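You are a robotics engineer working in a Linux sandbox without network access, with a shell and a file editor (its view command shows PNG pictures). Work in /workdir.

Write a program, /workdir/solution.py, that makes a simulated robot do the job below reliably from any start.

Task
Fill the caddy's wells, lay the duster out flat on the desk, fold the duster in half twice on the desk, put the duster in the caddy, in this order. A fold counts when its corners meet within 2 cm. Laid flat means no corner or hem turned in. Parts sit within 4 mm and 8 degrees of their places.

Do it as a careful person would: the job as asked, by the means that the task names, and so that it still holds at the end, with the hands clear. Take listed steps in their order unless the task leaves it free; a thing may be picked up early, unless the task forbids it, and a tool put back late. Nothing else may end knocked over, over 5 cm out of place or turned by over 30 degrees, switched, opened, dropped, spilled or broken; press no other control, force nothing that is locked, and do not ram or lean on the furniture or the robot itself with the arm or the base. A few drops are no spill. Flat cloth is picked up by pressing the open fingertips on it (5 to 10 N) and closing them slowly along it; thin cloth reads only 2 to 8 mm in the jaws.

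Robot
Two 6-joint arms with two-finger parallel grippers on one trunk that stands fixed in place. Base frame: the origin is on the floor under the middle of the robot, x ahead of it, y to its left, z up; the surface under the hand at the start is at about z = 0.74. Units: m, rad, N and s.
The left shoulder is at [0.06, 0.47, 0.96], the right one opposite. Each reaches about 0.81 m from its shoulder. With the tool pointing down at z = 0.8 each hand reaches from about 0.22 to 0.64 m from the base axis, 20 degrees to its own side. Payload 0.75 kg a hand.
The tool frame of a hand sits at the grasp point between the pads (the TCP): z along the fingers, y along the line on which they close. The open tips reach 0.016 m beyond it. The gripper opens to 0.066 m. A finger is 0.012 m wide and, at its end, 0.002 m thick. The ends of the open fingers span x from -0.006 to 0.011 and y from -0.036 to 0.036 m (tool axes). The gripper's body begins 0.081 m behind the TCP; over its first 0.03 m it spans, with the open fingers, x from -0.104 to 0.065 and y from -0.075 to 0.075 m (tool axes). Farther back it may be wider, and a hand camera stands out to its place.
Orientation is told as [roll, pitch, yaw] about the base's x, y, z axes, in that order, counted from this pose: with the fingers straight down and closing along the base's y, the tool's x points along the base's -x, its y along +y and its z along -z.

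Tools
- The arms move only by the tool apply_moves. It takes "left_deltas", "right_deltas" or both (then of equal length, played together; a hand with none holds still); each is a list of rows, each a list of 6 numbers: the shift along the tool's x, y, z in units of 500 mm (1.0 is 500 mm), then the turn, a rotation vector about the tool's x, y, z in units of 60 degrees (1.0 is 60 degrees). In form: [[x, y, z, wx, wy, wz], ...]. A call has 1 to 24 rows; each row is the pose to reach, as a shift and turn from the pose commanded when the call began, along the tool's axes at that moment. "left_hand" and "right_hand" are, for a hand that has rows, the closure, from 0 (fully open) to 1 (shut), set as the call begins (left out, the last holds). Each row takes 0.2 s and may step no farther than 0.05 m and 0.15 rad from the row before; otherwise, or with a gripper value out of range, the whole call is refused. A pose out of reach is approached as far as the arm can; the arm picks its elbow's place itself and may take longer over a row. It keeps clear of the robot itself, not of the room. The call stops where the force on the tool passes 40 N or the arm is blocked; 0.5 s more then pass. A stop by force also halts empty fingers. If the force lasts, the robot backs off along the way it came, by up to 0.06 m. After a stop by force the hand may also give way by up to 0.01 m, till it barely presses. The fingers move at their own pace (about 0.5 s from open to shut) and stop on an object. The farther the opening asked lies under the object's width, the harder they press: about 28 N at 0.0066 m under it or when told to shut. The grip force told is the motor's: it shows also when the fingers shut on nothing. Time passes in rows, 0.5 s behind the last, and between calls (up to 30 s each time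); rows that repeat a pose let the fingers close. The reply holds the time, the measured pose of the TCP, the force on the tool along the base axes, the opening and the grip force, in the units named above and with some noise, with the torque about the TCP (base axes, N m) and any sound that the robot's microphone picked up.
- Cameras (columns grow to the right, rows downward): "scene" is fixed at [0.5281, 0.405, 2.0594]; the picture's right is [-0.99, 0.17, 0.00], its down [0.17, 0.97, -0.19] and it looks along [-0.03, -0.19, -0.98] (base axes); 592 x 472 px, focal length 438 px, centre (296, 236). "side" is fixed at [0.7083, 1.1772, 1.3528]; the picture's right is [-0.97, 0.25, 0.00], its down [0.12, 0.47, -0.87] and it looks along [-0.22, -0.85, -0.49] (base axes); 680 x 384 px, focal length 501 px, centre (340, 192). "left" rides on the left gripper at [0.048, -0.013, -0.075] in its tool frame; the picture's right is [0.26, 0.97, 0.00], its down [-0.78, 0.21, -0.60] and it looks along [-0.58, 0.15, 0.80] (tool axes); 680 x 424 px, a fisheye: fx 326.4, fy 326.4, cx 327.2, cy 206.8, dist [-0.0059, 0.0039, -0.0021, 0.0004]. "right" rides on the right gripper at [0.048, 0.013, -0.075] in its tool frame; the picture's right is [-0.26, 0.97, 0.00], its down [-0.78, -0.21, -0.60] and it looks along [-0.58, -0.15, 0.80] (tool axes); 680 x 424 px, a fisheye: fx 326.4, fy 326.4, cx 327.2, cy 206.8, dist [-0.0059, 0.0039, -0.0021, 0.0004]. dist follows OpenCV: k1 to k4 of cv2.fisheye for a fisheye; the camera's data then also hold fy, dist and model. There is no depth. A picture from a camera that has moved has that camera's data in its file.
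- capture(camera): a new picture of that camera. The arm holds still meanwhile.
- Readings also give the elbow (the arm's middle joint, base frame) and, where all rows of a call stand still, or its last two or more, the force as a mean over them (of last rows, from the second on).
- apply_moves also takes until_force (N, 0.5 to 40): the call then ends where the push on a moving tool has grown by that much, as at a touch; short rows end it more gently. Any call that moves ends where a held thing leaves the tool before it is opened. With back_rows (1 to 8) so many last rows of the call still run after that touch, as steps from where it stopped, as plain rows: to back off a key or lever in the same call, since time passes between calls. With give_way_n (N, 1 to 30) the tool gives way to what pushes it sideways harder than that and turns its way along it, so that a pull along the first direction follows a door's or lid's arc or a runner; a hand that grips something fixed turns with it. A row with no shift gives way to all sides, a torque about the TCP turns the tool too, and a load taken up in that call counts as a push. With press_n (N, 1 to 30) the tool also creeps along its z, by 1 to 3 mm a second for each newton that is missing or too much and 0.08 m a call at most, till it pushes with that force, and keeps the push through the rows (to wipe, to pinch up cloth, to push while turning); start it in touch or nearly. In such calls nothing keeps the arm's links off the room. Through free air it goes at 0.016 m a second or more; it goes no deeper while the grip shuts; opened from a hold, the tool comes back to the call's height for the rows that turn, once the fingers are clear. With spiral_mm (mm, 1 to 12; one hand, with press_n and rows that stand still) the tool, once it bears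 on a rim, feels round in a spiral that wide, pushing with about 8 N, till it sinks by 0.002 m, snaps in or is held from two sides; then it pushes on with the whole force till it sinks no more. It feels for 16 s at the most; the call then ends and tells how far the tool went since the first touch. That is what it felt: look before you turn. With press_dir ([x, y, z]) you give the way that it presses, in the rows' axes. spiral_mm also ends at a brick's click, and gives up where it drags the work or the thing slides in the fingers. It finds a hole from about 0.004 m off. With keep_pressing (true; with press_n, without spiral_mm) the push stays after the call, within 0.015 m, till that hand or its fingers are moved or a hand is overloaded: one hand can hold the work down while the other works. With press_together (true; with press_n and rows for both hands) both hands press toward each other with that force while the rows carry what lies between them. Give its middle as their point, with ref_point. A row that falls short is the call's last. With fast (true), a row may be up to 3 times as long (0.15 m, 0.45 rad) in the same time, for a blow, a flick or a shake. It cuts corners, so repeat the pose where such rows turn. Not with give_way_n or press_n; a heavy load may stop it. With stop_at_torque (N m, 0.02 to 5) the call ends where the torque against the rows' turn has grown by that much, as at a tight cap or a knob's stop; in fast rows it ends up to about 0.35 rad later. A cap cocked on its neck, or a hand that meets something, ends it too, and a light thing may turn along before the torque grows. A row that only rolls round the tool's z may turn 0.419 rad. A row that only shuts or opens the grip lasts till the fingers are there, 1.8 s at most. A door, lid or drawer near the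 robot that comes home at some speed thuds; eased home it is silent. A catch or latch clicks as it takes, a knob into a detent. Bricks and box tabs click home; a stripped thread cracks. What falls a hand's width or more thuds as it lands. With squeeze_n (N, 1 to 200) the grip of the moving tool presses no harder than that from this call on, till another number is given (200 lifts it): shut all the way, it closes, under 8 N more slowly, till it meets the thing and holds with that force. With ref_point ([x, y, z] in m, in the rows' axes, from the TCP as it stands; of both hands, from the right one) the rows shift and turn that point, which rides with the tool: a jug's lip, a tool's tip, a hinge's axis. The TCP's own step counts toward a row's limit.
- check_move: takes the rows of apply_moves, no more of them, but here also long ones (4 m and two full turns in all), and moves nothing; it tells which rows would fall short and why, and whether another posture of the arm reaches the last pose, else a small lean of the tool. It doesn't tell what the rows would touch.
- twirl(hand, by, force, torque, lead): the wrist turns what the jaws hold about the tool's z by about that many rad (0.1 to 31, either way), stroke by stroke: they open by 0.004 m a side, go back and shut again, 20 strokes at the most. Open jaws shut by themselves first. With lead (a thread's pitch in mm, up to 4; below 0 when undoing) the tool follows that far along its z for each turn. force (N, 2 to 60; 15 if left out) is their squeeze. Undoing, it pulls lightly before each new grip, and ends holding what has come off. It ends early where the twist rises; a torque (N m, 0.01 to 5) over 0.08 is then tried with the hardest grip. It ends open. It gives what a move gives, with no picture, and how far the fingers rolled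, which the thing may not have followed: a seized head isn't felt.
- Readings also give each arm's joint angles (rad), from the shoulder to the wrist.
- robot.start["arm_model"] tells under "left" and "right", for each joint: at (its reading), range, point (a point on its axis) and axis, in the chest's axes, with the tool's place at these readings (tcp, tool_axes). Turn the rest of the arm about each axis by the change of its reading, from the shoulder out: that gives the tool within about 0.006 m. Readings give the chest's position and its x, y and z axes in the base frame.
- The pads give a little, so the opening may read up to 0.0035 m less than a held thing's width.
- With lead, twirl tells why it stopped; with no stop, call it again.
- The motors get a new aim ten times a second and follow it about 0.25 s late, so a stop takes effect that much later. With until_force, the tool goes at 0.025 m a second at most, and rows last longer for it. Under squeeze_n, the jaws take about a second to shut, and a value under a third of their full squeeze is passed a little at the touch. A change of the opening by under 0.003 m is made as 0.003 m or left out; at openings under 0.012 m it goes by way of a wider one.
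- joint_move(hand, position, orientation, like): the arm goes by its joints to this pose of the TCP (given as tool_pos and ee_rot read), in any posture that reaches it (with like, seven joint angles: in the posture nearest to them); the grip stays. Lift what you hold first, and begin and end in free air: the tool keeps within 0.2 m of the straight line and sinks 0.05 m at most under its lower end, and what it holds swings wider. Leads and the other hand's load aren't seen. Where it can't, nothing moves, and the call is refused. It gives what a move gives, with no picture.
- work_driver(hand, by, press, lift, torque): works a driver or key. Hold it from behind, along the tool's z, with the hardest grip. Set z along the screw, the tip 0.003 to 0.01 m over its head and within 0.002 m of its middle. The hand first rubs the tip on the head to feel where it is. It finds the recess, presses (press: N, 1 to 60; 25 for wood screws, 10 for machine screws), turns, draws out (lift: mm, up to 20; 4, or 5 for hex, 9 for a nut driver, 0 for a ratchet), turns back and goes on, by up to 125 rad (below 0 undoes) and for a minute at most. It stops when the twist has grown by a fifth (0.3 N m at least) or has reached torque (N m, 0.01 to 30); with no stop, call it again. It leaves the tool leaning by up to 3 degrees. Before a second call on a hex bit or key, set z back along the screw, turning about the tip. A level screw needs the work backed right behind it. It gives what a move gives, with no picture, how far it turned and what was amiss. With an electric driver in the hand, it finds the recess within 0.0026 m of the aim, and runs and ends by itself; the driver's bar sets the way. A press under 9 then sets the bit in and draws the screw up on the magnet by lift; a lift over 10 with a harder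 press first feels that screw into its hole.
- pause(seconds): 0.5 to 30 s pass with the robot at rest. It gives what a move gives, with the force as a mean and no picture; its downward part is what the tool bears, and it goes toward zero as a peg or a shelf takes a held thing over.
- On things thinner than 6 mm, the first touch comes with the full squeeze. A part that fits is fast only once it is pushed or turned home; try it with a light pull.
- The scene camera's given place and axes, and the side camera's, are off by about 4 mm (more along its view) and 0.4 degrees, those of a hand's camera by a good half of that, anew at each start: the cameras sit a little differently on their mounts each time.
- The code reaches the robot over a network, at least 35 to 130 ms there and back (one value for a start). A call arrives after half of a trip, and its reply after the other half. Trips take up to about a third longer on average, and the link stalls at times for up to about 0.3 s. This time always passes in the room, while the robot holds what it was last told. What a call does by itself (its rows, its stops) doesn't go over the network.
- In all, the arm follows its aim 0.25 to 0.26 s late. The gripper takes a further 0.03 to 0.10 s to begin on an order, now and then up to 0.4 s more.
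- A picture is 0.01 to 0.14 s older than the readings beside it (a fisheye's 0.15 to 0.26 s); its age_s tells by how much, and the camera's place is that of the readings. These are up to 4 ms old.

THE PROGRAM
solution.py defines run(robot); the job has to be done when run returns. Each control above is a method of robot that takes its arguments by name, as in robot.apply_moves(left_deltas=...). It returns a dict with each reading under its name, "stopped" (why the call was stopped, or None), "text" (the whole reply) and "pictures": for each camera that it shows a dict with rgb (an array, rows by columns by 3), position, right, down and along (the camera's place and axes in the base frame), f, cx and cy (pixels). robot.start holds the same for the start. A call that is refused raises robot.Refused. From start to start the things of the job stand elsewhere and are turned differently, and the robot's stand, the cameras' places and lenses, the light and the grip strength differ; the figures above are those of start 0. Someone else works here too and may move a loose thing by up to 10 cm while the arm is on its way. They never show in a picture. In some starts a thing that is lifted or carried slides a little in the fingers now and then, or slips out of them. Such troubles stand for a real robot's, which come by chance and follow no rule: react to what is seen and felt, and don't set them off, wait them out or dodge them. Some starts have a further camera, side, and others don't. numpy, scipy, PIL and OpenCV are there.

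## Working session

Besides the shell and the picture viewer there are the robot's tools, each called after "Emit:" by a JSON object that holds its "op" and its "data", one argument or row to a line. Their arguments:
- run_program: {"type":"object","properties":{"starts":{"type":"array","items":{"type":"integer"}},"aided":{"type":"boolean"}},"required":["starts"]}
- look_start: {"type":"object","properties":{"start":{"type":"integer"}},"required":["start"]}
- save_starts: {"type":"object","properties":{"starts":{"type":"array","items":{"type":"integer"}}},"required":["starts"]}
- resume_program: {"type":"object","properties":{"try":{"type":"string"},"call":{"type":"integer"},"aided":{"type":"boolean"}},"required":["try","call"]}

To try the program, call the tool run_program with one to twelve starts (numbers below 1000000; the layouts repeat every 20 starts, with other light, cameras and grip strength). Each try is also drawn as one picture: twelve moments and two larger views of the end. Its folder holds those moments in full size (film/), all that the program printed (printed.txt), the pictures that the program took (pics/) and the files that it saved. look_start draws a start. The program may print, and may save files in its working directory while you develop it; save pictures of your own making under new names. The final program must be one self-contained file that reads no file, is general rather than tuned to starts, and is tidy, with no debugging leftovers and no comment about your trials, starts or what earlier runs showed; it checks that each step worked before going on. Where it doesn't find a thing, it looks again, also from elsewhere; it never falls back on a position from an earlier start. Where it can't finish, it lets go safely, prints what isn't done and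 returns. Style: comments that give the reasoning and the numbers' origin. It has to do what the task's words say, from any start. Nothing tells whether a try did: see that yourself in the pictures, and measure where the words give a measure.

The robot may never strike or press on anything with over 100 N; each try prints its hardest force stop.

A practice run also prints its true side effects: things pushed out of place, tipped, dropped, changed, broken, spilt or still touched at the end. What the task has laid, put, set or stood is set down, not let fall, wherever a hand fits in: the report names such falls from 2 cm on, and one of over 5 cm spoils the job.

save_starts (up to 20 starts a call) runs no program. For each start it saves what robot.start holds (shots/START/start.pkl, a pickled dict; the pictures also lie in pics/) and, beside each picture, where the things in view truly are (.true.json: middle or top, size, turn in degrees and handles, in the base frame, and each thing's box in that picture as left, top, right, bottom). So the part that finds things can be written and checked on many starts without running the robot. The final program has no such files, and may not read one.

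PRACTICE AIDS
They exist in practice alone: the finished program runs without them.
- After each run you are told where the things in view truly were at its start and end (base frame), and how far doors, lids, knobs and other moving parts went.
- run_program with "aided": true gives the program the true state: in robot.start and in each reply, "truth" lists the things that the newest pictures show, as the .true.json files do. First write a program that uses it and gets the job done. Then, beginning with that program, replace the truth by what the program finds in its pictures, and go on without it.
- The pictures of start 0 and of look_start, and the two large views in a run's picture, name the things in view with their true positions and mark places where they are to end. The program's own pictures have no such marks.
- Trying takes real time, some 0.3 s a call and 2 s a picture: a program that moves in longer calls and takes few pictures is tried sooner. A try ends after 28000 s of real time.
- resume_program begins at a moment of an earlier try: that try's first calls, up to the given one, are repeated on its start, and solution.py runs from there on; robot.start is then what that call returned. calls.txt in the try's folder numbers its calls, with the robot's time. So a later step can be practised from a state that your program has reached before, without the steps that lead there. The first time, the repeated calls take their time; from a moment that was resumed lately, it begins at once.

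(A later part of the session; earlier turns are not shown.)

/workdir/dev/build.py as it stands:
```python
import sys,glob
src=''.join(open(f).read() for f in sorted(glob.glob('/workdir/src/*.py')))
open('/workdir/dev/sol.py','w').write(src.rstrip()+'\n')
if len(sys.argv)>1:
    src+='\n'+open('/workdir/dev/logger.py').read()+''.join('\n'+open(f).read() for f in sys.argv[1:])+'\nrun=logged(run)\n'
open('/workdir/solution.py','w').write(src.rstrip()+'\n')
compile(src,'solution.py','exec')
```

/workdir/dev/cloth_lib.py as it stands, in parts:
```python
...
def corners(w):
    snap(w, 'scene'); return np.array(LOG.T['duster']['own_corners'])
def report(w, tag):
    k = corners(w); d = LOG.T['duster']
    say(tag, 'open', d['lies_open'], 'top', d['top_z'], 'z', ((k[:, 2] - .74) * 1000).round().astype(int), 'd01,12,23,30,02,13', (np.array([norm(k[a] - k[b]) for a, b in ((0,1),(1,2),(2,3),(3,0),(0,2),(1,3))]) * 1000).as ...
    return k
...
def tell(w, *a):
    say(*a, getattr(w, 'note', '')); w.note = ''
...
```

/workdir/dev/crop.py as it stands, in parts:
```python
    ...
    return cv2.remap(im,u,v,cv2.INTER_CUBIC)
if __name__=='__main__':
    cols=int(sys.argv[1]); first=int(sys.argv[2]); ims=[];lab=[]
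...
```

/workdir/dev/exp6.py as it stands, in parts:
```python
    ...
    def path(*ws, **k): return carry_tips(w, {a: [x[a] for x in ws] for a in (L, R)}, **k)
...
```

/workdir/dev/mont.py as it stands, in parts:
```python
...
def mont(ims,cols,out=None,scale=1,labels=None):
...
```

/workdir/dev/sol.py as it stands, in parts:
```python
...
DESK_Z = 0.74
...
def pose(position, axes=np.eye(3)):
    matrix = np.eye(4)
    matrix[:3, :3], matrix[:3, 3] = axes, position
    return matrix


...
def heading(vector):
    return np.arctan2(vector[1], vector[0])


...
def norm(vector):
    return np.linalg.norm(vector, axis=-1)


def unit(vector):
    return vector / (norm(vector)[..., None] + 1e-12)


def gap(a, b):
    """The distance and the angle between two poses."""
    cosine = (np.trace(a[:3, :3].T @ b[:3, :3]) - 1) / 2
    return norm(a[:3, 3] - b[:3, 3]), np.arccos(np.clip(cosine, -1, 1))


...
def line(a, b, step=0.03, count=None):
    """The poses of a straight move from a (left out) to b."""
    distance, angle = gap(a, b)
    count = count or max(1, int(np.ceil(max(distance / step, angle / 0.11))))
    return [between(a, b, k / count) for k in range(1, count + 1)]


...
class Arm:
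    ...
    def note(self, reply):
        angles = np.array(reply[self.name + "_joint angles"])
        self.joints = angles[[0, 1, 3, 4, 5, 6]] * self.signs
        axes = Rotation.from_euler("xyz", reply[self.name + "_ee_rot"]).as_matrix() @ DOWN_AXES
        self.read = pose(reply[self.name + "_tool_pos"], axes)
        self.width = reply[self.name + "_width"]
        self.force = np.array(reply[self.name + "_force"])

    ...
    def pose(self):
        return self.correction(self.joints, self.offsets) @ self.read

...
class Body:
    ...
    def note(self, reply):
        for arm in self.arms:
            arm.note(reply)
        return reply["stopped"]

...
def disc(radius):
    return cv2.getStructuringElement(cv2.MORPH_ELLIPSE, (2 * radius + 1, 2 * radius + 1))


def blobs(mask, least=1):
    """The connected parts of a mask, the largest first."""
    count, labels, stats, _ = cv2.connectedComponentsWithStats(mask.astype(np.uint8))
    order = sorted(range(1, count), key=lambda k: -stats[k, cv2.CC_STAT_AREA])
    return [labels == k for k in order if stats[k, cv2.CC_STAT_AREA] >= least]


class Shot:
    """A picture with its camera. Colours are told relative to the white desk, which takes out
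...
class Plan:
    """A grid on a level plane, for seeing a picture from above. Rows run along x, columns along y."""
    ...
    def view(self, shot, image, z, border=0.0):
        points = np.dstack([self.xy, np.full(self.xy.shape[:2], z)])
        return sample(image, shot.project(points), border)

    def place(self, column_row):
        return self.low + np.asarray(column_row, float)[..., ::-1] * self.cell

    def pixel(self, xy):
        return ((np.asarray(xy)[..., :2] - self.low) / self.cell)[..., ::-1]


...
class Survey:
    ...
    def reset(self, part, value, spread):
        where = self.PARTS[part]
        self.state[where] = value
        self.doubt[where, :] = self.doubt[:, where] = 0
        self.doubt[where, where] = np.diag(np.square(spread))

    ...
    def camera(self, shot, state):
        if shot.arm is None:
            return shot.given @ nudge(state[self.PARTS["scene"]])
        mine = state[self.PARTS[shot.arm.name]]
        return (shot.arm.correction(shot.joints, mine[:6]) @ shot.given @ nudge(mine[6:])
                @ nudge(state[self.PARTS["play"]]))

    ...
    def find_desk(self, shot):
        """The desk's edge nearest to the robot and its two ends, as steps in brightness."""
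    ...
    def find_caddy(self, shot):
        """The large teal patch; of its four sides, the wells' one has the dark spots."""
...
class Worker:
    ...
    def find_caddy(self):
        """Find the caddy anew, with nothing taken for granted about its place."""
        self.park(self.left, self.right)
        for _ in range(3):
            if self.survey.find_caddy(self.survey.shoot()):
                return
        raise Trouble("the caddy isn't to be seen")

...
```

View /workdir/dev/a.png

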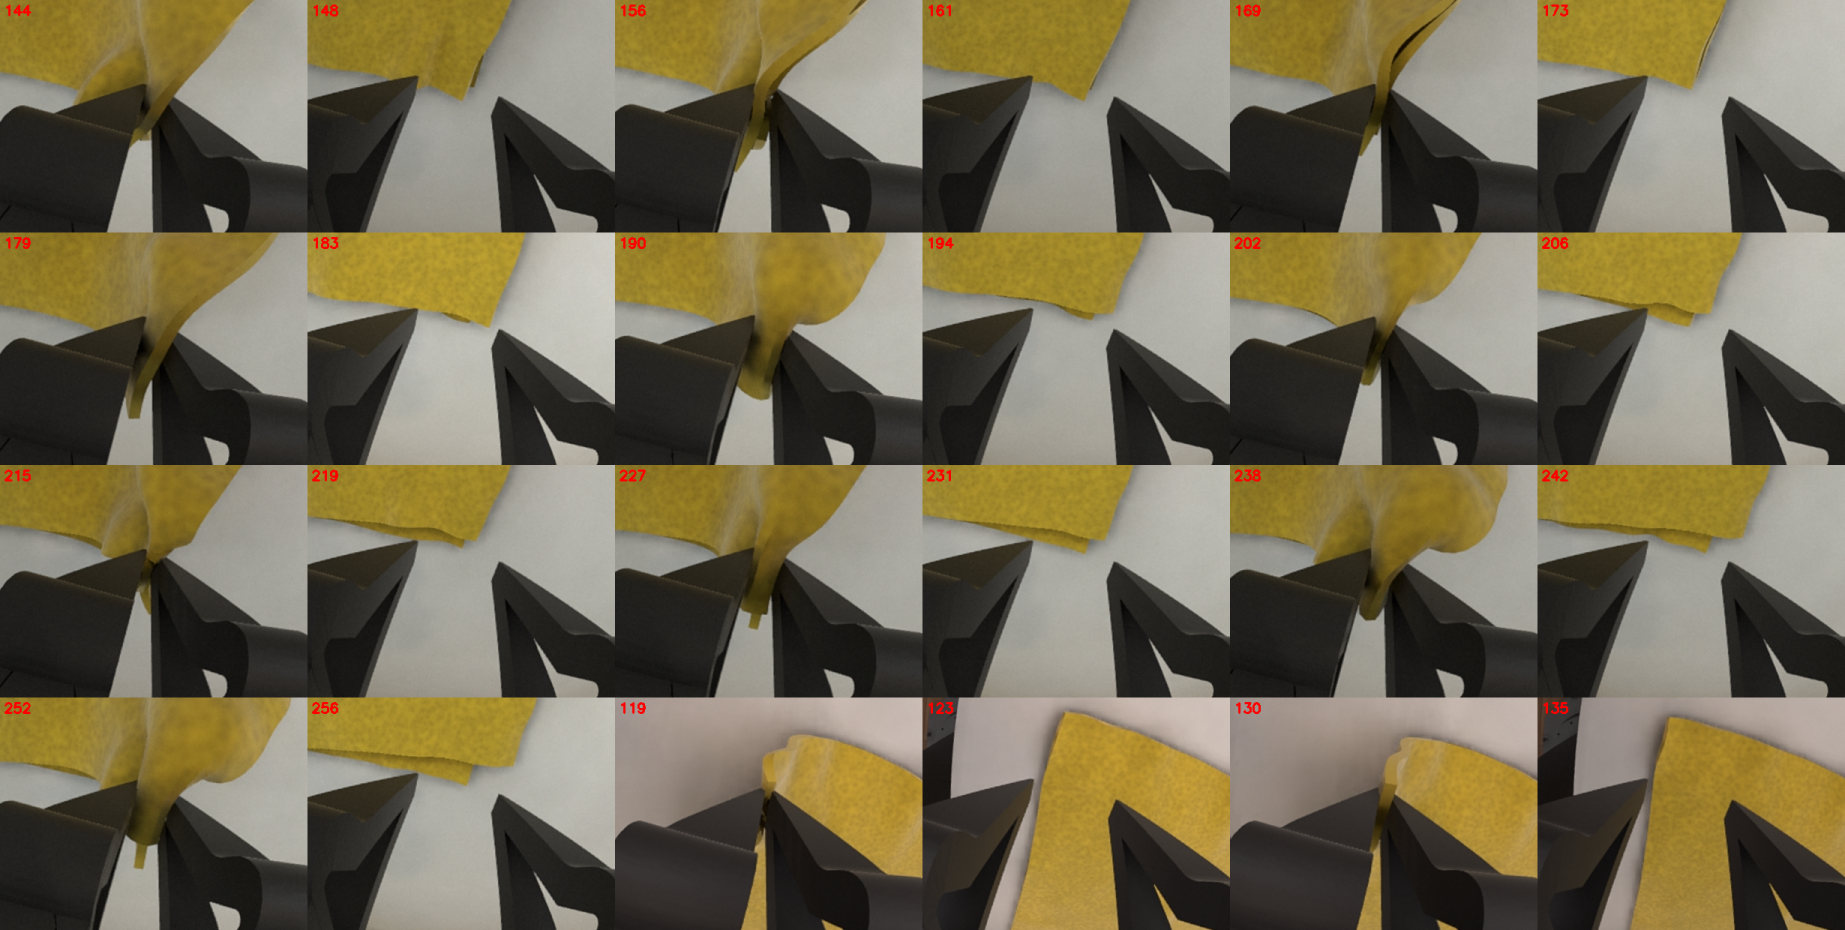

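```bash
cd /workdir
cat > src/45_outline.py <<'E'
# ---------------------------------------------------------------------------------------------
# The duster's outline
# ---------------------------------------------------------------------------------------------
DUSTER_SIDE = 0.313                         # measured on the cloth lying flat
LAYER = 0.0045                              # how much each layer adds to a pile of it


def left_of(direction):
    return np.array([-direction[1], direction[0]])


def cloth_map(shot, plan, z):
    """Seen from above: 1 on cloth, -1 beside it, 0 where the picture doesn't tell.

    Nothing else is as yellow as 0.45; a pixel that is half cloth and half desk has about 0.24.
    """
    core = cv2.dilate((shot.yellow > 0.45).astype(np.uint8), disc(3))
    cloth = np.clip((shot.yellow * core - 0.24) / 0.1, -1, 1)
    return plan.view(shot, np.where(shot.hidden, 0, cloth).astype(np.float32), z)


class Tip:
    """A place where the outline juts out, as it does at a corner of the cloth."""

    def __init__(self, outline, index):
        self.index, self.xy = index, outline.points[index]
        near, far = (outline.points[(index + np.array([k, -k])) % len(outline.points)] - self.xy
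                     for k in (12, 26))     # the outline has a point every 2 mm
        self.inward = unit(unit(near).sum(0))
        self.angle, wide = (np.arccos(unit(arms[0]) @ unit(arms[1])) for arms in (near, far))
        around = outline.inside & (norm(outline.plan.xy - self.xy) < 0.05)
        shade = outline.light[around]
        # A free corner is square, near its tip and farther in, and no pleat shades it.
        self.flaw = (abs(self.angle - np.pi / 2) + abs(wide - np.pi / 2)
                     + (3 * shade.std() / shade.mean() if len(shade) > 20 else 1))


class Outline:
    """The duster as the scene camera shows it."""

    def __init__(self, shot, z=DESK_Z + LAYER):
        self.shot, self.z = shot, z
        self.plan = Plan((0.1, -0.75), (1.0, 0.95), 0.002)
        patches = blobs(cloth_map(shot, self.plan, z) > 0, 0.005 / self.plan.cell ** 2)
        self.found = bool(patches)
        if not patches:
            return
        mask = patches[0].astype(np.uint8)
        border = max(cv2.findContours(mask, cv2.RETR_EXTERNAL, cv2.CHAIN_APPROX_NONE)[0], key=len)
        self.inside = cv2.erode(mask, disc(3)) > 0
        self.light = self.plan.view(shot, shot.light, z)
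        self.middle, self.area = self.plan.xy[mask > 0].mean(0), mask.sum() * self.plan.cell ** 2
        points = self.plan.place(border[:, 0])
        points = sum(np.roll(points, k, 0) for k in (-1, 0, 1)) / 3
        if cv2.contourArea(points.astype(np.float32), True) < 0:
            points = points[::-1]           # anticlockwise: the cloth lies to the left
        points = np.vstack([points, points[:1]])
        way = np.r_[0, np.cumsum(norm(np.diff(points, axis=0)))]
        self.points = np.c_[tuple(np.interp(np.arange(0, way[-1], 0.002), way, c) for c in points.T)]
        back, ahead = (unit(np.roll(self.points, k, 0) - self.points) for k in (10, -10))
        bend = np.pi - np.arctan2(ahead[:, 0] * back[:, 1] - ahead[:, 1] * back[:, 0],
                                  (ahead * back).sum(1)) % (2 * np.pi)
        most = np.max([np.roll(bend, k) for k in range(-10, 11)], axis=0)
        self.tips = [Tip(self, k) for k in np.flatnonzero((bend == most) & (bend > 0.8))]

    def bulge(self, a, b):
        """How far the outline from one tip on to another swerves outward and inward."""
        count = (b.index - a.index) % len(self.points)
        across = (np.roll(self.points, -a.index, 0)[:count + 1] - a.xy) @ left_of(unit(b.xy - a.xy))
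        return -across.min(), across.max()

    def quadrangle(self):
        """The corners (anticlockwise) of four lines fitted to the outline, and for each how far
        the cloth falls short of it."""
        corners = cv2.boxPoints(cv2.minAreaRect(self.points.astype(np.float32)))
        corners = corners[np.argsort([heading(corner - self.middle) for corner in corners])]
        for _ in range(2):
            lines = []
            for a, b in zip(corners, np.roll(corners, -1, 0)):
                along = (self.points - a) @ (b - a) / norm(b - a) ** 2
                across = (self.points - a) @ left_of(unit(b - a))
                side = self.points[(np.abs(along - 0.5) < 0.4) & (np.abs(across) < 0.035)]
                if len(side) < 15:
                    return None, None
                fit = cv2.fitLine(side.astype(np.float32), cv2.DIST_HUBER, 0.002, 0.01, 0.01).ravel()
                lines.append(np.r_[left_of(fit), left_of(fit) @ fit[2:]])
            corners = np.array([np.linalg.lstsq(pair[:, :2], pair[:, 2], rcond=None)[0]
                                for pair in np.stack([np.roll(lines, 1, 0), lines], 1)])
        return corners, norm(self.points[:, None] - corners).min(0)

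    def shift_seen(self, shot, place, radius, reach=0.02):
        """How far from here a hand's picture shows the piece of outline around a place, or None
        if it shows nothing like it."""
        cells, spare = int(radius / 0.001), int(reach / 0.001)
        plan = Plan(place - (cells + spare) * 0.001, place + (cells + spare + 0.5) * 0.001, 0.001)
        inner = np.s_[spare:-spare, spare:-spare]
        pattern = cloth_map(self.shot, plan, self.z)[inner] * disc(cells)
        seen = cloth_map(shot, plan, self.z)
        told = cv2.matchTemplate(np.abs(seen), np.abs(pattern), cv2.TM_CCORR)
        match = cv2.matchTemplate(seen, pattern, cv2.TM_CCORR) / np.maximum(told, 0.25 * pattern.size)
        shifts = plan.xy[cells:-cells, cells:-cells] - place
        # Along a straight hem all shifts fit alike; the least is taken.
        best = np.unravel_index((match - 60 * norm(shifts) ** 2).argmax(), match.shape)
        return shifts[best] if match[best] > 0.72 else None


E
cat > dev/replay.py <<'E'
import sys,pickle; sys.path.insert(0,'/workdir/dev')
import numpy as np, sol
np.set_printoptions(precision=3, suppress=True, linewidth=200)
class Replay:
    def __init__(s,run):
        s.log=pickle.load(open(f'/workdir/runs/{run}/log.pkl','rb')); s.start=s.log[0][2]; s.i=0; s.Refused=Exception
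    def __getattr__(s,n):
        def f(**k):
            s.i+=1
            while s.log[s.i][0]!=n and n=='capture': s.i+=1
            if s.log[s.i][0]!=n: s.i-=1; return next(o for m,_,o in s.log[s.i::-1] if 'left_tool_pos' in o)
            return s.log[s.i][2]
        return f
def truths(o): return {t['name']+('_top' if 'top' in t else ''):t for t in o.get('truth',[])}
def shots(run,cams=('scene',),skip=10):
    """calibrate on the first pictures, then yield (call, shot, truth, worker)"""
    r=Replay(run); w=sol.Worker(r); s=w.survey; n=0; T={}; seen={}
    for i,(name,k,o) in enumerate(r.log):
        T=dict(T,**truths(o))
        if 'left_tool_pos' in o: w.body.note(o)
        if name!='capture' or k['camera']=='side': continue
        n+=1; arm={'left':w.left,'right':w.right}.get(k['camera'])
        if n>skip and k['camera'] not in cams: continue
        shot=sol.Shot(o['pictures'][k['camera']],arm); s.reset('play',0,[.0008]*3+[.004]*3); shot.pose=s.camera(shot,s.state)
        if n==1: s.find_desk(shot)
        elif n==2: s.find_caddy(shot)
        elif n<=skip: seen[arm]=s.fit(shot,20 if seen.get(arm) else 45,n<10) or seen.get(arm)
        else: yield i,shot,T,w
E
cat > dev/t_outline.py <<'E'
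from replay import *; import cv2,glob; from mont import mont
ims=[];lab=[]
def draw(o,T,size=0.5):
    pl=sol.Plan(o.middle-size/2,o.middle+size/2,0.002)
    im=np.clip(pl.view(o.shot,o.shot.colour,o.z)*210,0,255).astype(np.uint8)[...,::-1].copy()
    P=lambda p:tuple(int(round(v)) for v in pl.pixel(p))
    for k in T['duster']['own_corners']: cv2.circle(im,P(np.array(k)),3,(255,0,0),1)
    for t in o.tips: cv2.line(im,P(t.xy),P(t.xy-0.02*t.inward),(0,0,255),1)
    im=im[::-1,::-1].copy(); n=im.shape[0]
    for t in o.tips:
        p=P(t.xy-0.025*t.inward); cv2.putText(im,'%.1f'%t.flaw,(n-p[0]-10,n-p[1]+4),0,0.4,(0,0,0),1)
    return im
if __name__=='__main__':
  for run in sys.argv[1:]:
    for i,shot,T,w in shots(run):
        if sol.gap(w.left.pose,sol.pose([.13,.23,1.08]))[0]>.06: continue
        o=sol.Outline(shot); K=np.array(T['duster']['own_corners'])[:,:2]; op=T['duster']['lies_open']
        q,short=o.quadrangle()
        if q is not None and (op>.9 or short.max()<.02): print(run,i,op,'area %.3f'%(o.area/.313**2),'sides',(sol.norm(q-np.roll(q,1,0))*1000).round(),'short',(short*1000).round(),'err',(np.array([k-q[sol.norm(q-k).argmin()] for k in K])*1000).round().astype(int).tolist())
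        if op<.9: ims.append(draw(o,T)); lab.append('%s %d'%(run[-3:],i))
  mont(ims[:35],7,'/workdir/dev/a.png',1,lab)
E
python3 dev/build.py; cd dev; python3 t_outline.py 006_start0 006_start6 006_start9 006_start11 007_start37 007_start57 007_start46 007_start51 005_start5
```

```text
006_start0 44 0.47 area 0.450 sides [192. 237. 270. 151.] short [6. 1. 1. 2.] err [[11, -10], [11, -25], [40, -88], [-14, -8]]
006_start0 94 0.55 area 0.545 sides [327. 156. 315. 174.] short [ 3.  2.  7. 11.] err [[0, -6], [-43, 34], [-7, 17], [-4, -2]]
006_start6 43 0.61 area 0.588 sides [246. 319. 210. 227.] short [19.  7. 13. 12.] err [[-1, -8], [1, -11], [29, -94], [44, -15]]
006_start6 63 0.98 area 0.983 sides [298. 313. 315. 308.] short [5. 6. 9. 2.] err [[-5, 7], [-4, -4], [-2, -5], [-3, -2]]
006_start6 84 0.51 area 0.497 sides [314. 153. 315. 153.] short [ 5.  3. 10.  3.] err [[3, -9], [-13, -3], [0, -4], [-3, -5]]
006_start9 44 0.48 area 0.462 sides [234. 265. 172. 189.] short [ 6.  4.  2. 12.] err [[9, 14], [13, -22], [-27, 112], [-1, -18]]
006_start9 83 0.45 area 0.442 sides [306. 136. 314. 139.] short [ 2.  3.  7. 20.] err [[-25, -67], [-2, -3], [-1, -3], [36, 113]]
006_start11 63 0.82 area 0.809 sides [289. 220. 325. 306.] short [ 2. 10. 11. 16.] err [[-5, -15], [-9, -9], [-11, 1], [-20, -16]]
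006_start11 86 0.51 area 0.500 sides [313. 151. 318. 155.] short [2. 2. 9. 3.] err [[-5, -9], [-17, 1], [-4, 0], [-7, -6]]
006_start11 102 0.3 area 0.296 sides [185. 150. 175. 167.] short [ 3.  4.  3. 15.] err [[-4, -2], [-14, 4], [-25, 47], [-28, 41]]
007_start37 43 0.53 area 0.461 sides [128. 291. 311. 184.] short [ 4.  8. 11.  4.] err [[-4, -4], [-5, 4], [-49, 124], [-8, -3]]
007_start37 61 0.98 area 0.971 sides [300. 303. 313. 310.] short [1. 7. 8. 4.] err [[-2, 5], [-4, -1], [-8, -2], [-13, 1]]
007_start37 83 0.51 area 0.502 sides [311. 156. 316. 152.] short [5. 5. 6. 2.] err [[-1, -3], [-12, 4], [-11, 3], [-1, 1]]
007_start57 31 0.28 area 0.126 sides [202.  59. 176.  64.] short [ 1.  9.  2. 19.] err [[106, 34], [122, -44], [11, -86], [-15, -14]]
007_start57 43 0.51 area 0.480 sides [192. 238. 302. 184.] short [17.  2. 17.  6.] err [[-2, -18], [-3, -2], [-39, 110], [-26, -15]]
007_start57 60 0.82 area 0.814 sides [302. 211. 315. 306.] short [ 2. 13.  9.  4.] err [[-7, 8], [-7, -3], [-14, 0], [42, 10]]
007_start51 61 0.97 area 0.967 sides [300. 305. 315. 302.] short [1. 7. 6. 2.] err [[-8, 3], [-10, 0], [-9, 0], [-17, -3]]
007_start51 87 0.99 area 1.000 sides [311. 310. 311. 312.] short [1. 6. 5. 3.] err [[-9, 2], [-9, 0], [-10, -5], [-11, 1]]
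005_start5 84 0.85 area 0.846 sides [319. 230. 287. 323.] short [ 0.  3. 16. 13.] err [[-8, -14], [0, -15], [-4, -6], [-27, -36]]
005_start5 101 0.92 area 0.914 sides [319. 263. 295. 319.] short [ 2.  1.  8. 13.] err [[-4, -10], [-1, -14], [-3, -10], [-12, -26]]
005_start5 117 0.98 area 0.982 sides [300. 299. 320. 316.] short [6. 2. 7. 6.] err [[-2, -8], [0, -7], [-11, -6], [-1, -7]]
```

View /workdir/dev/a.png

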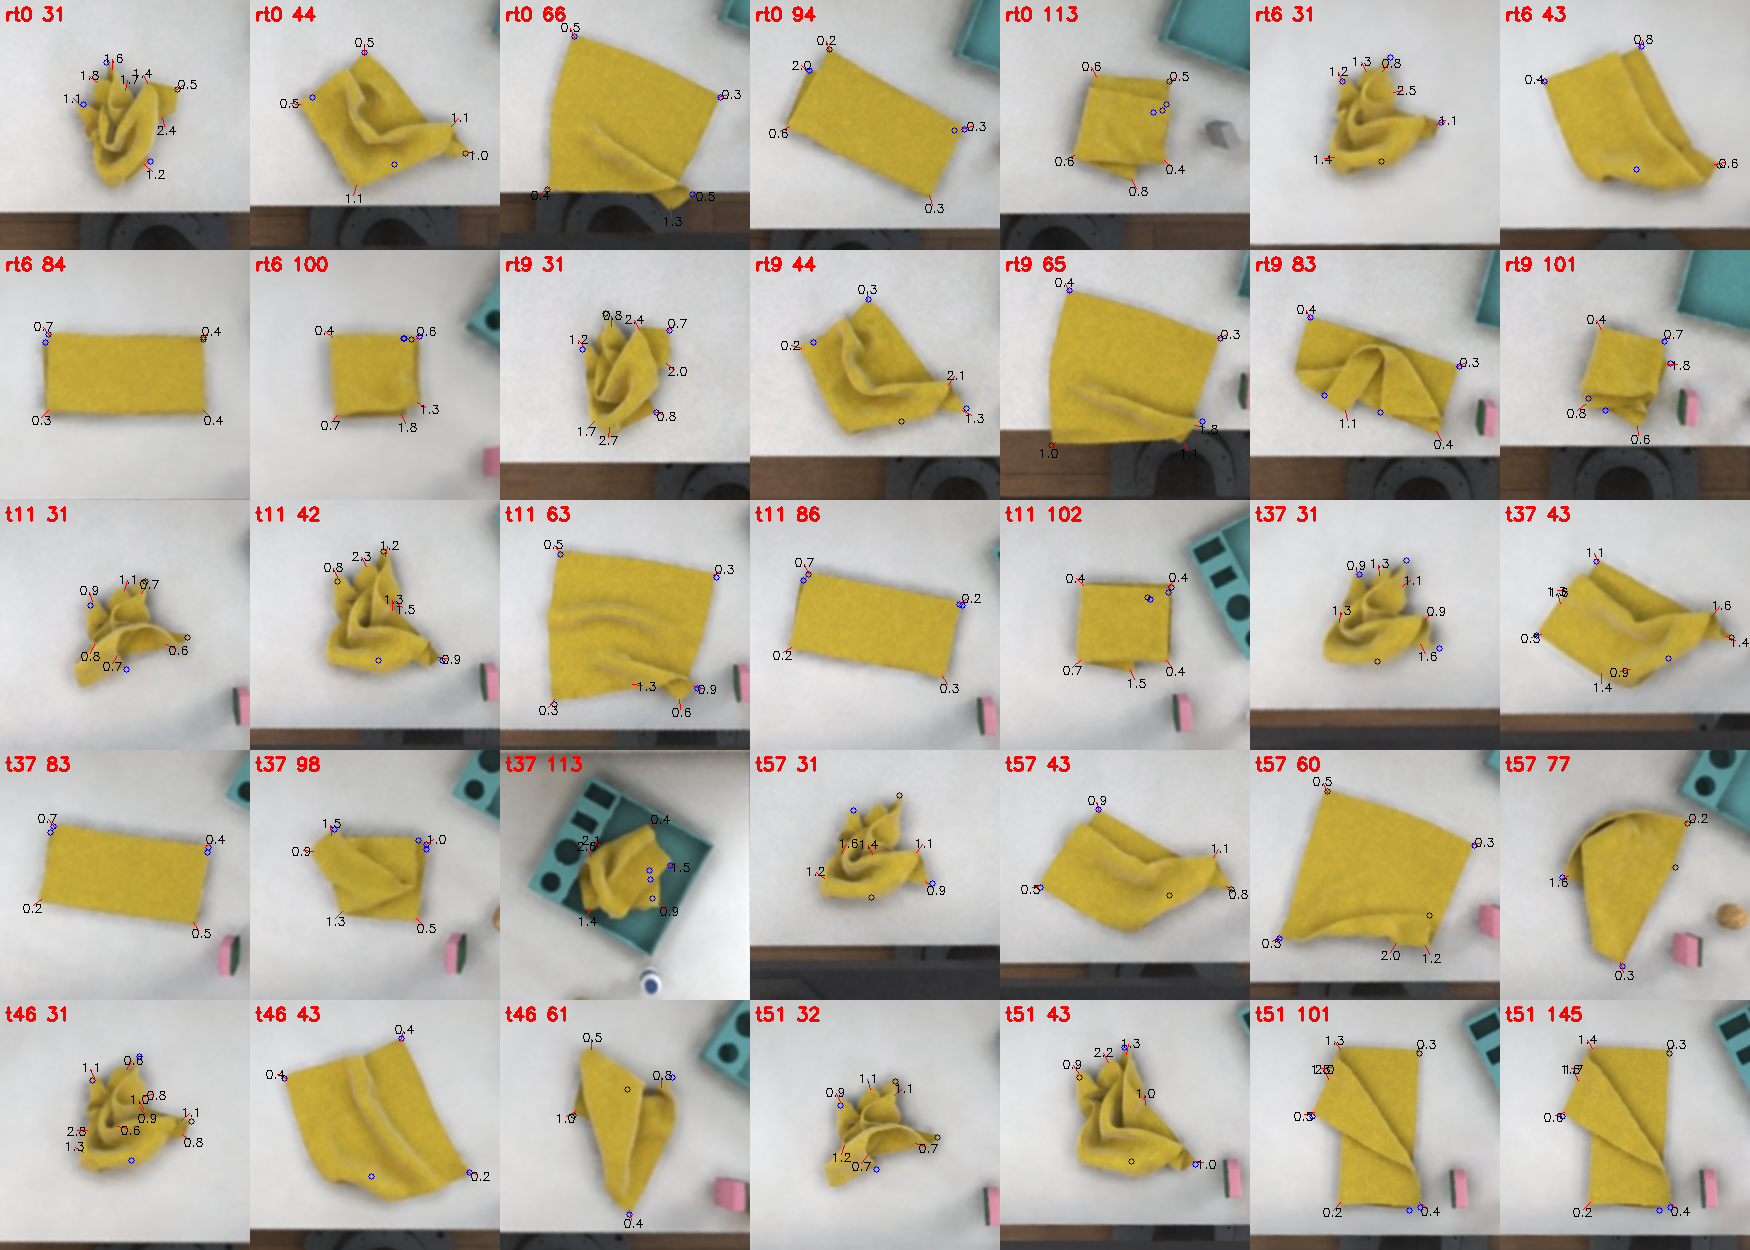

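```bash
cd /workdir && ls -la src dev && cat src/00_head.py src/10_geometry.py src/20_arms.py
```

```text
dev:
total 23044
drwxr-xr-x 2 agent agent     4096 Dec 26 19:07 .
drwxr-xr-x 8 agent agent     4096 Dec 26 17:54 ..
-rw-r--r-- 1 agent agent 19558397 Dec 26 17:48 V1.pkl
-rw-r--r-- 1 agent agent  2161874 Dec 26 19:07 a.png
-rw-r--r-- 1 agent agent  1695840 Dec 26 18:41 b.png
-rw-r--r-- 1 agent agent      386 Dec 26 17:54 build.py
-rw-r--r-- 1 agent agent     5151 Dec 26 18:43 cloth_lib.py
-rw-r--r-- 1 agent agent     1043 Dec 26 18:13 crop.py
-rw-r--r-- 1 agent agent      372 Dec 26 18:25 crop2.py
-rw-r--r-- 1 agent agent     1734 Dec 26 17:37 exp1.py
-rw-r--r-- 1 agent agent     2060 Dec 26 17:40 exp2.py
-rw-r--r-- 1 agent agent     1993 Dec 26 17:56 exp3.py
-rw-r--r-- 1 agent agent     3950 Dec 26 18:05 exp4.py
-rw-r--r-- 1 agent agent     3921 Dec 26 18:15 exp5.py
-rw-r--r-- 1 agent agent     5707 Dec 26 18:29 exp6.py
-rw-r--r-- 1 agent agent     2158 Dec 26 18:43 exp7.py
-rw-r--r-- 1 agent agent     2654 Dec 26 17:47 fit0.py
-rw-r--r-- 1 agent agent     2863 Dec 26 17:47 fit1.py
-rw-r--r-- 1 agent agent     1972 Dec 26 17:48 fit2.py
-rw-r--r-- 1 agent agent      918 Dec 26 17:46 kin0.py
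-rw-r--r-- 1 agent agent      536 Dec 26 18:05 layouts.py
-rw-r--r-- 1 agent agent     1848 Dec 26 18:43 logger.py
-rw-r--r-- 1 agent agent      776 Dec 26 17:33 mont.py
-rw-r--r-- 1 agent agent     1357 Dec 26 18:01 plot_lay.py
-rw-r--r-- 1 agent agent     1579 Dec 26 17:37 probe_lib.py
-rw-r--r-- 1 agent agent     1490 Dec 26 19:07 replay.py
-rw-r--r-- 1 agent agent      861 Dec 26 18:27 showlog.py
-rw-r--r-- 1 agent agent    43033 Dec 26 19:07 sol.py
-rw-r--r-- 1 agent agent     1333 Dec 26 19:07 t_outline.py
-rw-r--r-- 1 agent agent      782 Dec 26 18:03 t_press.py
-rw-r--r-- 1 agent agent      812 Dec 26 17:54 t_scene.py
-rw-r--r-- 1 agent agent      318 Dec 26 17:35 truth.py
-rw-r--r-- 1 agent agent      824 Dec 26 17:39 vis0.py

src:
total 68
drwxr-xr-x 2 agent agent  4096 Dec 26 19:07 .
drwxr-xr-x 8 agent agent  4096 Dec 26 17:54 ..
-rw-r--r-- 1 agent agent   182 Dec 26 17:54 00_head.py
-rw-r--r-- 1 agent agent  2725 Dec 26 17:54 10_geometry.py
-rw-r--r-- 1 agent agent 10756 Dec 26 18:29 20_arms.py
-rw-r--r-- 1 agent agent  8834 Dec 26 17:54 30_camera.py
-rw-r--r-- 1 agent agent 10232 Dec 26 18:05 40_survey.py
-rw-r--r-- 1 agent agent  5868 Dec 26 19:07 45_outline.py
-rw-r--r-- 1 agent agent  4438 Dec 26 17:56 50_worker.py
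"""Fill the caddy's wells, spread the duster, fold it twice and lay it in the caddy."""
import itertools

import cv2
import numpy as np
from scipy.spatial.transform import Rotation

# ---------------------------------------------------------------------------------------------
# Geometry. Poses are 4 x 4 matrices, lengths are in m, angles in rad.
# ---------------------------------------------------------------------------------------------
UP = np.array([0.0, 0.0, 1.0])
DOWN_AXES = np.diag([-1.0, 1.0, -1.0])      # the tool's axes at roll = pitch = yaw = 0
DESK_Z = 0.74


class Trouble(Exception):
    """A step can't be done; the text tells which."""


def turn(vector):
    return cv2.Rodrigues(np.asarray(vector, float))[0]


def turn_vector(matrix):
    return Rotation.from_matrix(matrix).as_rotvec()


def about_z(angle):
    c, s = np.cos(angle), np.sin(angle)
    return np.array([[c, -s, 0], [s, c, 0], [0, 0, 1]])


def about_y(angle):
    c, s = np.cos(angle), np.sin(angle)
    return np.array([[c, 0, s], [0, 1, 0], [-s, 0, c]])


def pose(position, axes=np.eye(3)):
    matrix = np.eye(4)
    matrix[:3, :3], matrix[:3, 3] = axes, position
    return matrix


def nudge(six):
    """The pose of a small shift and rotation vector."""
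    return pose(six[:3], turn(six[3:]))


def on_desk(place):
    """The pose of a thing that stands on the desk at (x, y, yaw)."""
    return pose([place[0], place[1], DESK_Z], about_z(place[2]))


def inverse(matrix):
    return pose(-matrix[:3, :3].T @ matrix[:3, 3], matrix[:3, :3].T)


def carry(matrix, points):
    return np.asarray(points, float) @ matrix[:3, :3].T + matrix[:3, 3]


def shifted(matrix, shift):
    return pose(matrix[:3, 3] + shift, matrix[:3, :3])


def tool_axes(yaw, lean=0.0):
    """Fingers down, leaning their tips toward the heading yaw; they close across that heading."""
    return about_z(yaw) @ about_y(-lean) @ DOWN_AXES


def wrap(angle):
    return (angle + np.pi) % (2 * np.pi) - np.pi


def heading(vector):
    return np.arctan2(vector[1], vector[0])


def toward(angle):
    return np.array([np.cos(angle), np.sin(angle)])


def norm(vector):
    return np.linalg.norm(vector, axis=-1)


def unit(vector):
    return vector / (norm(vector)[..., None] + 1e-12)


def gap(a, b):
    """The distance and the angle between two poses."""
    cosine = (np.trace(a[:3, :3].T @ b[:3, :3]) - 1) / 2
    return norm(a[:3, 3] - b[:3, 3]), np.arccos(np.clip(cosine, -1, 1))


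def between(a, b, part):
    spin = turn_vector(b[:3, :3] @ a[:3, :3].T)
    return pose(a[:3, 3] + part * (b[:3, 3] - a[:3, 3]), turn(part * spin) @ a[:3, :3])


def line(a, b, step=0.03, count=None):
    """The poses of a straight move from a (left out) to b."""
    distance, angle = gap(a, b)
    count = count or max(1, int(np.ceil(max(distance / step, angle / 0.11))))
    return [between(a, b, k / count) for k in range(1, count + 1)]


# ---------------------------------------------------------------------------------------------
# The arms. The links' lengths and the joints' ranges are those of robot.start["arm_model"].
# ---------------------------------------------------------------------------------------------
UPPER_ARM, UPPER_ARM_KINK, FOREARM, HAND_LENGTH = 0.3059, 0.1965, 0.3, 0.2
JOINT_LOW = np.array([-3.0, -1.75, 0.33, -2.95, -1.75, -2.95])   # the elbow stays a little bent
JOINT_HIGH = np.array([3.0, 1.17, 3.0, 2.95, 2.1, 2.95])
FULL_OPENING = 0.066
TIP_LENGTH = 0.016                          # from the TCP to the fingers' ends


class Arm:
    """One arm. Its joint angles are counted as the right arm's; the left one is its mirror."""

    def __init__(self, name):
        self.name = name
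        self.side = 1 if name == "left" else -1
        self.signs = np.array([-self.side, 1, 1, -self.side, 1, -self.side])
        self.shoulder = np.array([0.06, 0.47 * self.side, 0.96])
        self.offsets = np.zeros(6)          # true minus read angles, found by the Survey
        self.aim = None                     # the pose that was last commanded
        self.aim_joints = None
        self.drift = np.zeros((2, 6))       # what lag() lacks, for falling and rising angles

    def note(self, reply):
        angles = np.array(reply[self.name + "_joint angles"])
        self.joints = angles[[0, 1, 3, 4, 5, 6]] * self.signs
        axes = Rotation.from_euler("xyz", reply[self.name + "_ee_rot"]).as_matrix() @ DOWN_AXES
        self.read = pose(reply[self.name + "_tool_pos"], axes)
        self.width = reply[self.name + "_width"]
        self.force = np.array(reply[self.name + "_force"])

    def links(self, joints):
        """The elbow's place, the wrist's place and the tool's pose."""
        base = about_z(joints[0])
        forearm = base @ about_y(joints[1] + joints[2])
        axes = forearm @ about_z(joints[3]) @ about_y(joints[4]) @ about_z(joints[5])
        elbow = self.shoulder + UPPER_ARM * (base @ about_y(joints[1] + UPPER_ARM_KINK))[:, 2]
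        wrist = elbow + FOREARM * forearm[:, 2]
        return elbow, wrist, pose(wrist + HAND_LENGTH * axes[:, 2], axes)

    def forward(self, joints):
        return self.links(joints)[2]

    def solve(self, target):
        """The true joint angles for a tool pose (elbow up, wrist bent down), or None."""
        reach = target[:3, 3] - HAND_LENGTH * target[:3, 2] - self.shoulder
        cosine = (reach @ reach - UPPER_ARM ** 2 - FOREARM ** 2) / (2 * UPPER_ARM * FOREARM)
        if abs(cosine) > 1:
            return None
        bend = np.arccos(cosine)
        rise = np.arctan2(norm(reach[:2]), reach[2]) - np.arctan2(
            FOREARM * np.sin(bend), UPPER_ARM + FOREARM * cosine)
        wrist = (about_z(heading(reach)) @ about_y(rise + bend)).T @ target[:3, :3]
        joints = np.array([heading(reach), rise - UPPER_ARM_KINK, bend + UPPER_ARM_KINK,
                           heading(wrist[:, 2]), np.arccos(np.clip(wrist[2, 2], -1, 1)),
                           np.arctan2(wrist[2, 1], -wrist[2, 0])])
        read = joints - self.offsets
        return joints if np.all((read > JOINT_LOW) & (read < JOINT_HIGH)) else None

    def reaches(self, *targets):
        """Whether the arm can go through these poses with a spare bend in elbow and wrist."""
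        last = None
        for target in targets:
            joints = self.solve(target)
            if joints is None or joints[2] < 0.48 or joints[4] < 0.3:
                return False
            if last is not None and np.abs(joints - last)[[3, 5]].max() > 2.2:
                return False                # the wrist would have to pass its end stop
            last = joints
        return True

    def correction(self, joints, offsets):
        """What turns a pose that is read at these angles into the true one."""
        return self.forward(joints + offsets) @ inverse(self.forward(joints))

    @property
    def pose(self):
        return self.correction(self.joints, self.offsets) @ self.read

    def lag(self, joints, way):
        """How far each joint rests from its command after turning this way (+1 or -1).

        Measured in free air: the shoulder sags and sticks the more, the farther the wrist is out.
        """
        out = norm((self.links(joints)[1] - self.shoulder)[:2])
        falling = np.array([0.002, 0.004 + 0.085 * out, 0.013, 0.002, 0.006, 0.006])
        rising = np.array([-0.002, -0.017 + 0.05 * out, -0.0045, -0.002, -0.002, -0.006])
        return np.where(way > 0, rising + self.drift[1], falling + self.drift[0])

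    def commands(self, path, dead=0.0008):
        """Joint commands, a row for each true pose, that lead each joint by its friction."""
        at = self.solve(self.pose)
        at = self.joints if at is None else at - self.offsets
        command, rows = self.aim_joints, []
        self.ways = np.zeros(6)
        for target in path:
            if target is not None:
                joints = self.solve(target)
                if joints is None:
                    raise Trouble(f"the {self.name} arm can't reach {target[:3, 3].round(2)}")
                joints = joints - self.offsets
                moves = np.abs(joints - at) > dead
                self.ways = np.where(moves, np.sign(joints - at), self.ways)
                command = np.where(moves, joints - self.lag(joints, joints - at), command)
                at = np.where(moves, joints, at)
            rows.append(command)
        self.goal_joints = at
        return rows

    def learn(self):
        """After a move in free air, take up part of what each joint has missed its goal by."""
        at = self.solve(self.pose)
        if at is not None:
            miss = np.clip(at - self.offsets - self.goal_joints, -0.008, 0.008)
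            for row, way in enumerate((-1, 1)):
                self.drift[row] += np.where(self.ways == way, 0.6 * miss, 0)
            self.drift = np.clip(self.drift, -0.02, 0.02)


class Body:
    """Moves the arms to true poses."""

    def __init__(self, robot):
        self.robot = robot
        self.left, self.right = Arm("left"), Arm("right")
        self.arms = (self.left, self.right)
        self.note(robot.start)
        for arm in self.arms:
            arm.aim, arm.aim_joints = arm.read, arm.joints

    def note(self, reply):
        for arm in self.arms:
            arm.note(reply)
        return reply["stopped"]

    def swing(self, arm, target):
        """Go by the joints, through free air. This also makes the commanded pose known anew."""
        arm.aim_joints = arm.joints
        joints = arm.commands([target], dead=-1)[0]
        aim = arm.forward(joints)
        angles = Rotation.from_matrix(aim[:3, :3] @ DOWN_AXES).as_euler("xyz")
        stopped = self.note(self.robot.joint_move(
            hand=arm.name, position=aim[:3, 3].tolist(), orientation=angles.tolist(),
            like=np.insert(joints * arm.signs, 2, 0.0).tolist()))
        arm.aim, arm.aim_joints = (arm.read, arm.joints) if stopped else (aim, joints)
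        return stopped

    def follow(self, paths, openings=None, rest=0, free=False, **options):
        """Lead the hands through true poses, one a row (None: stay). Tells why it was stopped."""
        length = max(map(len, paths.values())) + rest
        stopped = self.play({arm: arm.commands(path + [None] * (length - len(path)))
                             for arm, path in paths.items()}, openings, **options)
        if free and not stopped:
            for arm in paths:
                arm.learn()
        return stopped

    def press(self, depths):
        """Lower the commands of hands that rest on something, so that they bear on it harder."""
        aims = {arm: arm.solve(shifted(arm.aim, -UP * depth)) for arm, depth in depths.items()}
        return self.play({arm: [arm.aim_joints if aim is None else aim] * 2
                          for arm, aim in aims.items()})

    def play(self, commands, openings=None, **options):
        """Send rows of joint commands."""
        joints = {arm: [arm.aim_joints] + rows for arm, rows in commands.items()}
        rows = {arm: [] for arm in commands}
        limit = 3 if options.get("fast") else 1
        for k in range(max(map(len, commands.values()))):
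            # A row may step 0.05 m and 0.15 rad; longer steps are split, for both hands alike.
            steps = np.array([gap(arm.forward(q[k]), arm.forward(q[k + 1]))
                              for arm, q in joints.items()])
            parts = max(1, int(np.ceil((steps / [0.046, 0.138]).max() / limit)))
            for arm, q in joints.items():
                rows[arm] += [q[k] + (q[k + 1] - q[k]) * (j + 1) / parts for j in range(parts)]
        for first in range(0, len(rows[arm]), 24):
            call, aims = dict(options), {}
            for arm in commands:
                aims[arm] = [arm.forward(q) for q in rows[arm][first:first + 24]]
                steps = [inverse(arm.aim) @ aim for aim in aims[arm]]
                call[arm.name + "_deltas"] = [
                    np.r_[s[:3, 3] / 0.5, turn_vector(s[:3, :3]) / (np.pi / 3)].tolist()
                    for s in steps]
                if first == 0 and openings and arm in openings:
                    call[arm.name + "_hand"] = float(np.clip(1 - openings[arm] / FULL_OPENING, 0, 1))
            stopped = self.note(self.robot.apply_moves(**call))
            for arm in commands:
                if stopped:                 # the robot then commands the pose that it reads
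                    arm.aim, arm.aim_joints = arm.read, arm.joints
                else:
                    arm.aim, arm.aim_joints = aims[arm][-1], rows[arm][first:first + 24][-1]
            if stopped:
                return stopped
        return None

    def go(self, targets, step=0.03, **options):
        """Move the hands in straight lines, arriving together."""
        count = max(len(line(arm.pose, target, step)) for arm, target in targets.items())
        return self.follow({arm: line(arm.pose, target, count=count)
                            for arm, target in targets.items()}, **options)

    def settle(self, targets, within=0.001, tries=3, **options):
        """Move in free air, and correct the move until the hands are there."""
        for _ in range(tries):
            stopped = self.go(targets, rest=1, free=True, **options)
            misses = [gap(arm.pose, target) for arm, target in targets.items()]
            if stopped or all(d < within and a < 0.006 + 4 * within for d, a in misses):
                break
        return stopped

    def grip(self, openings, rows=1, **options):
        return self.follow({arm: [None] * rows for arm in openings}, openings, **options)
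```

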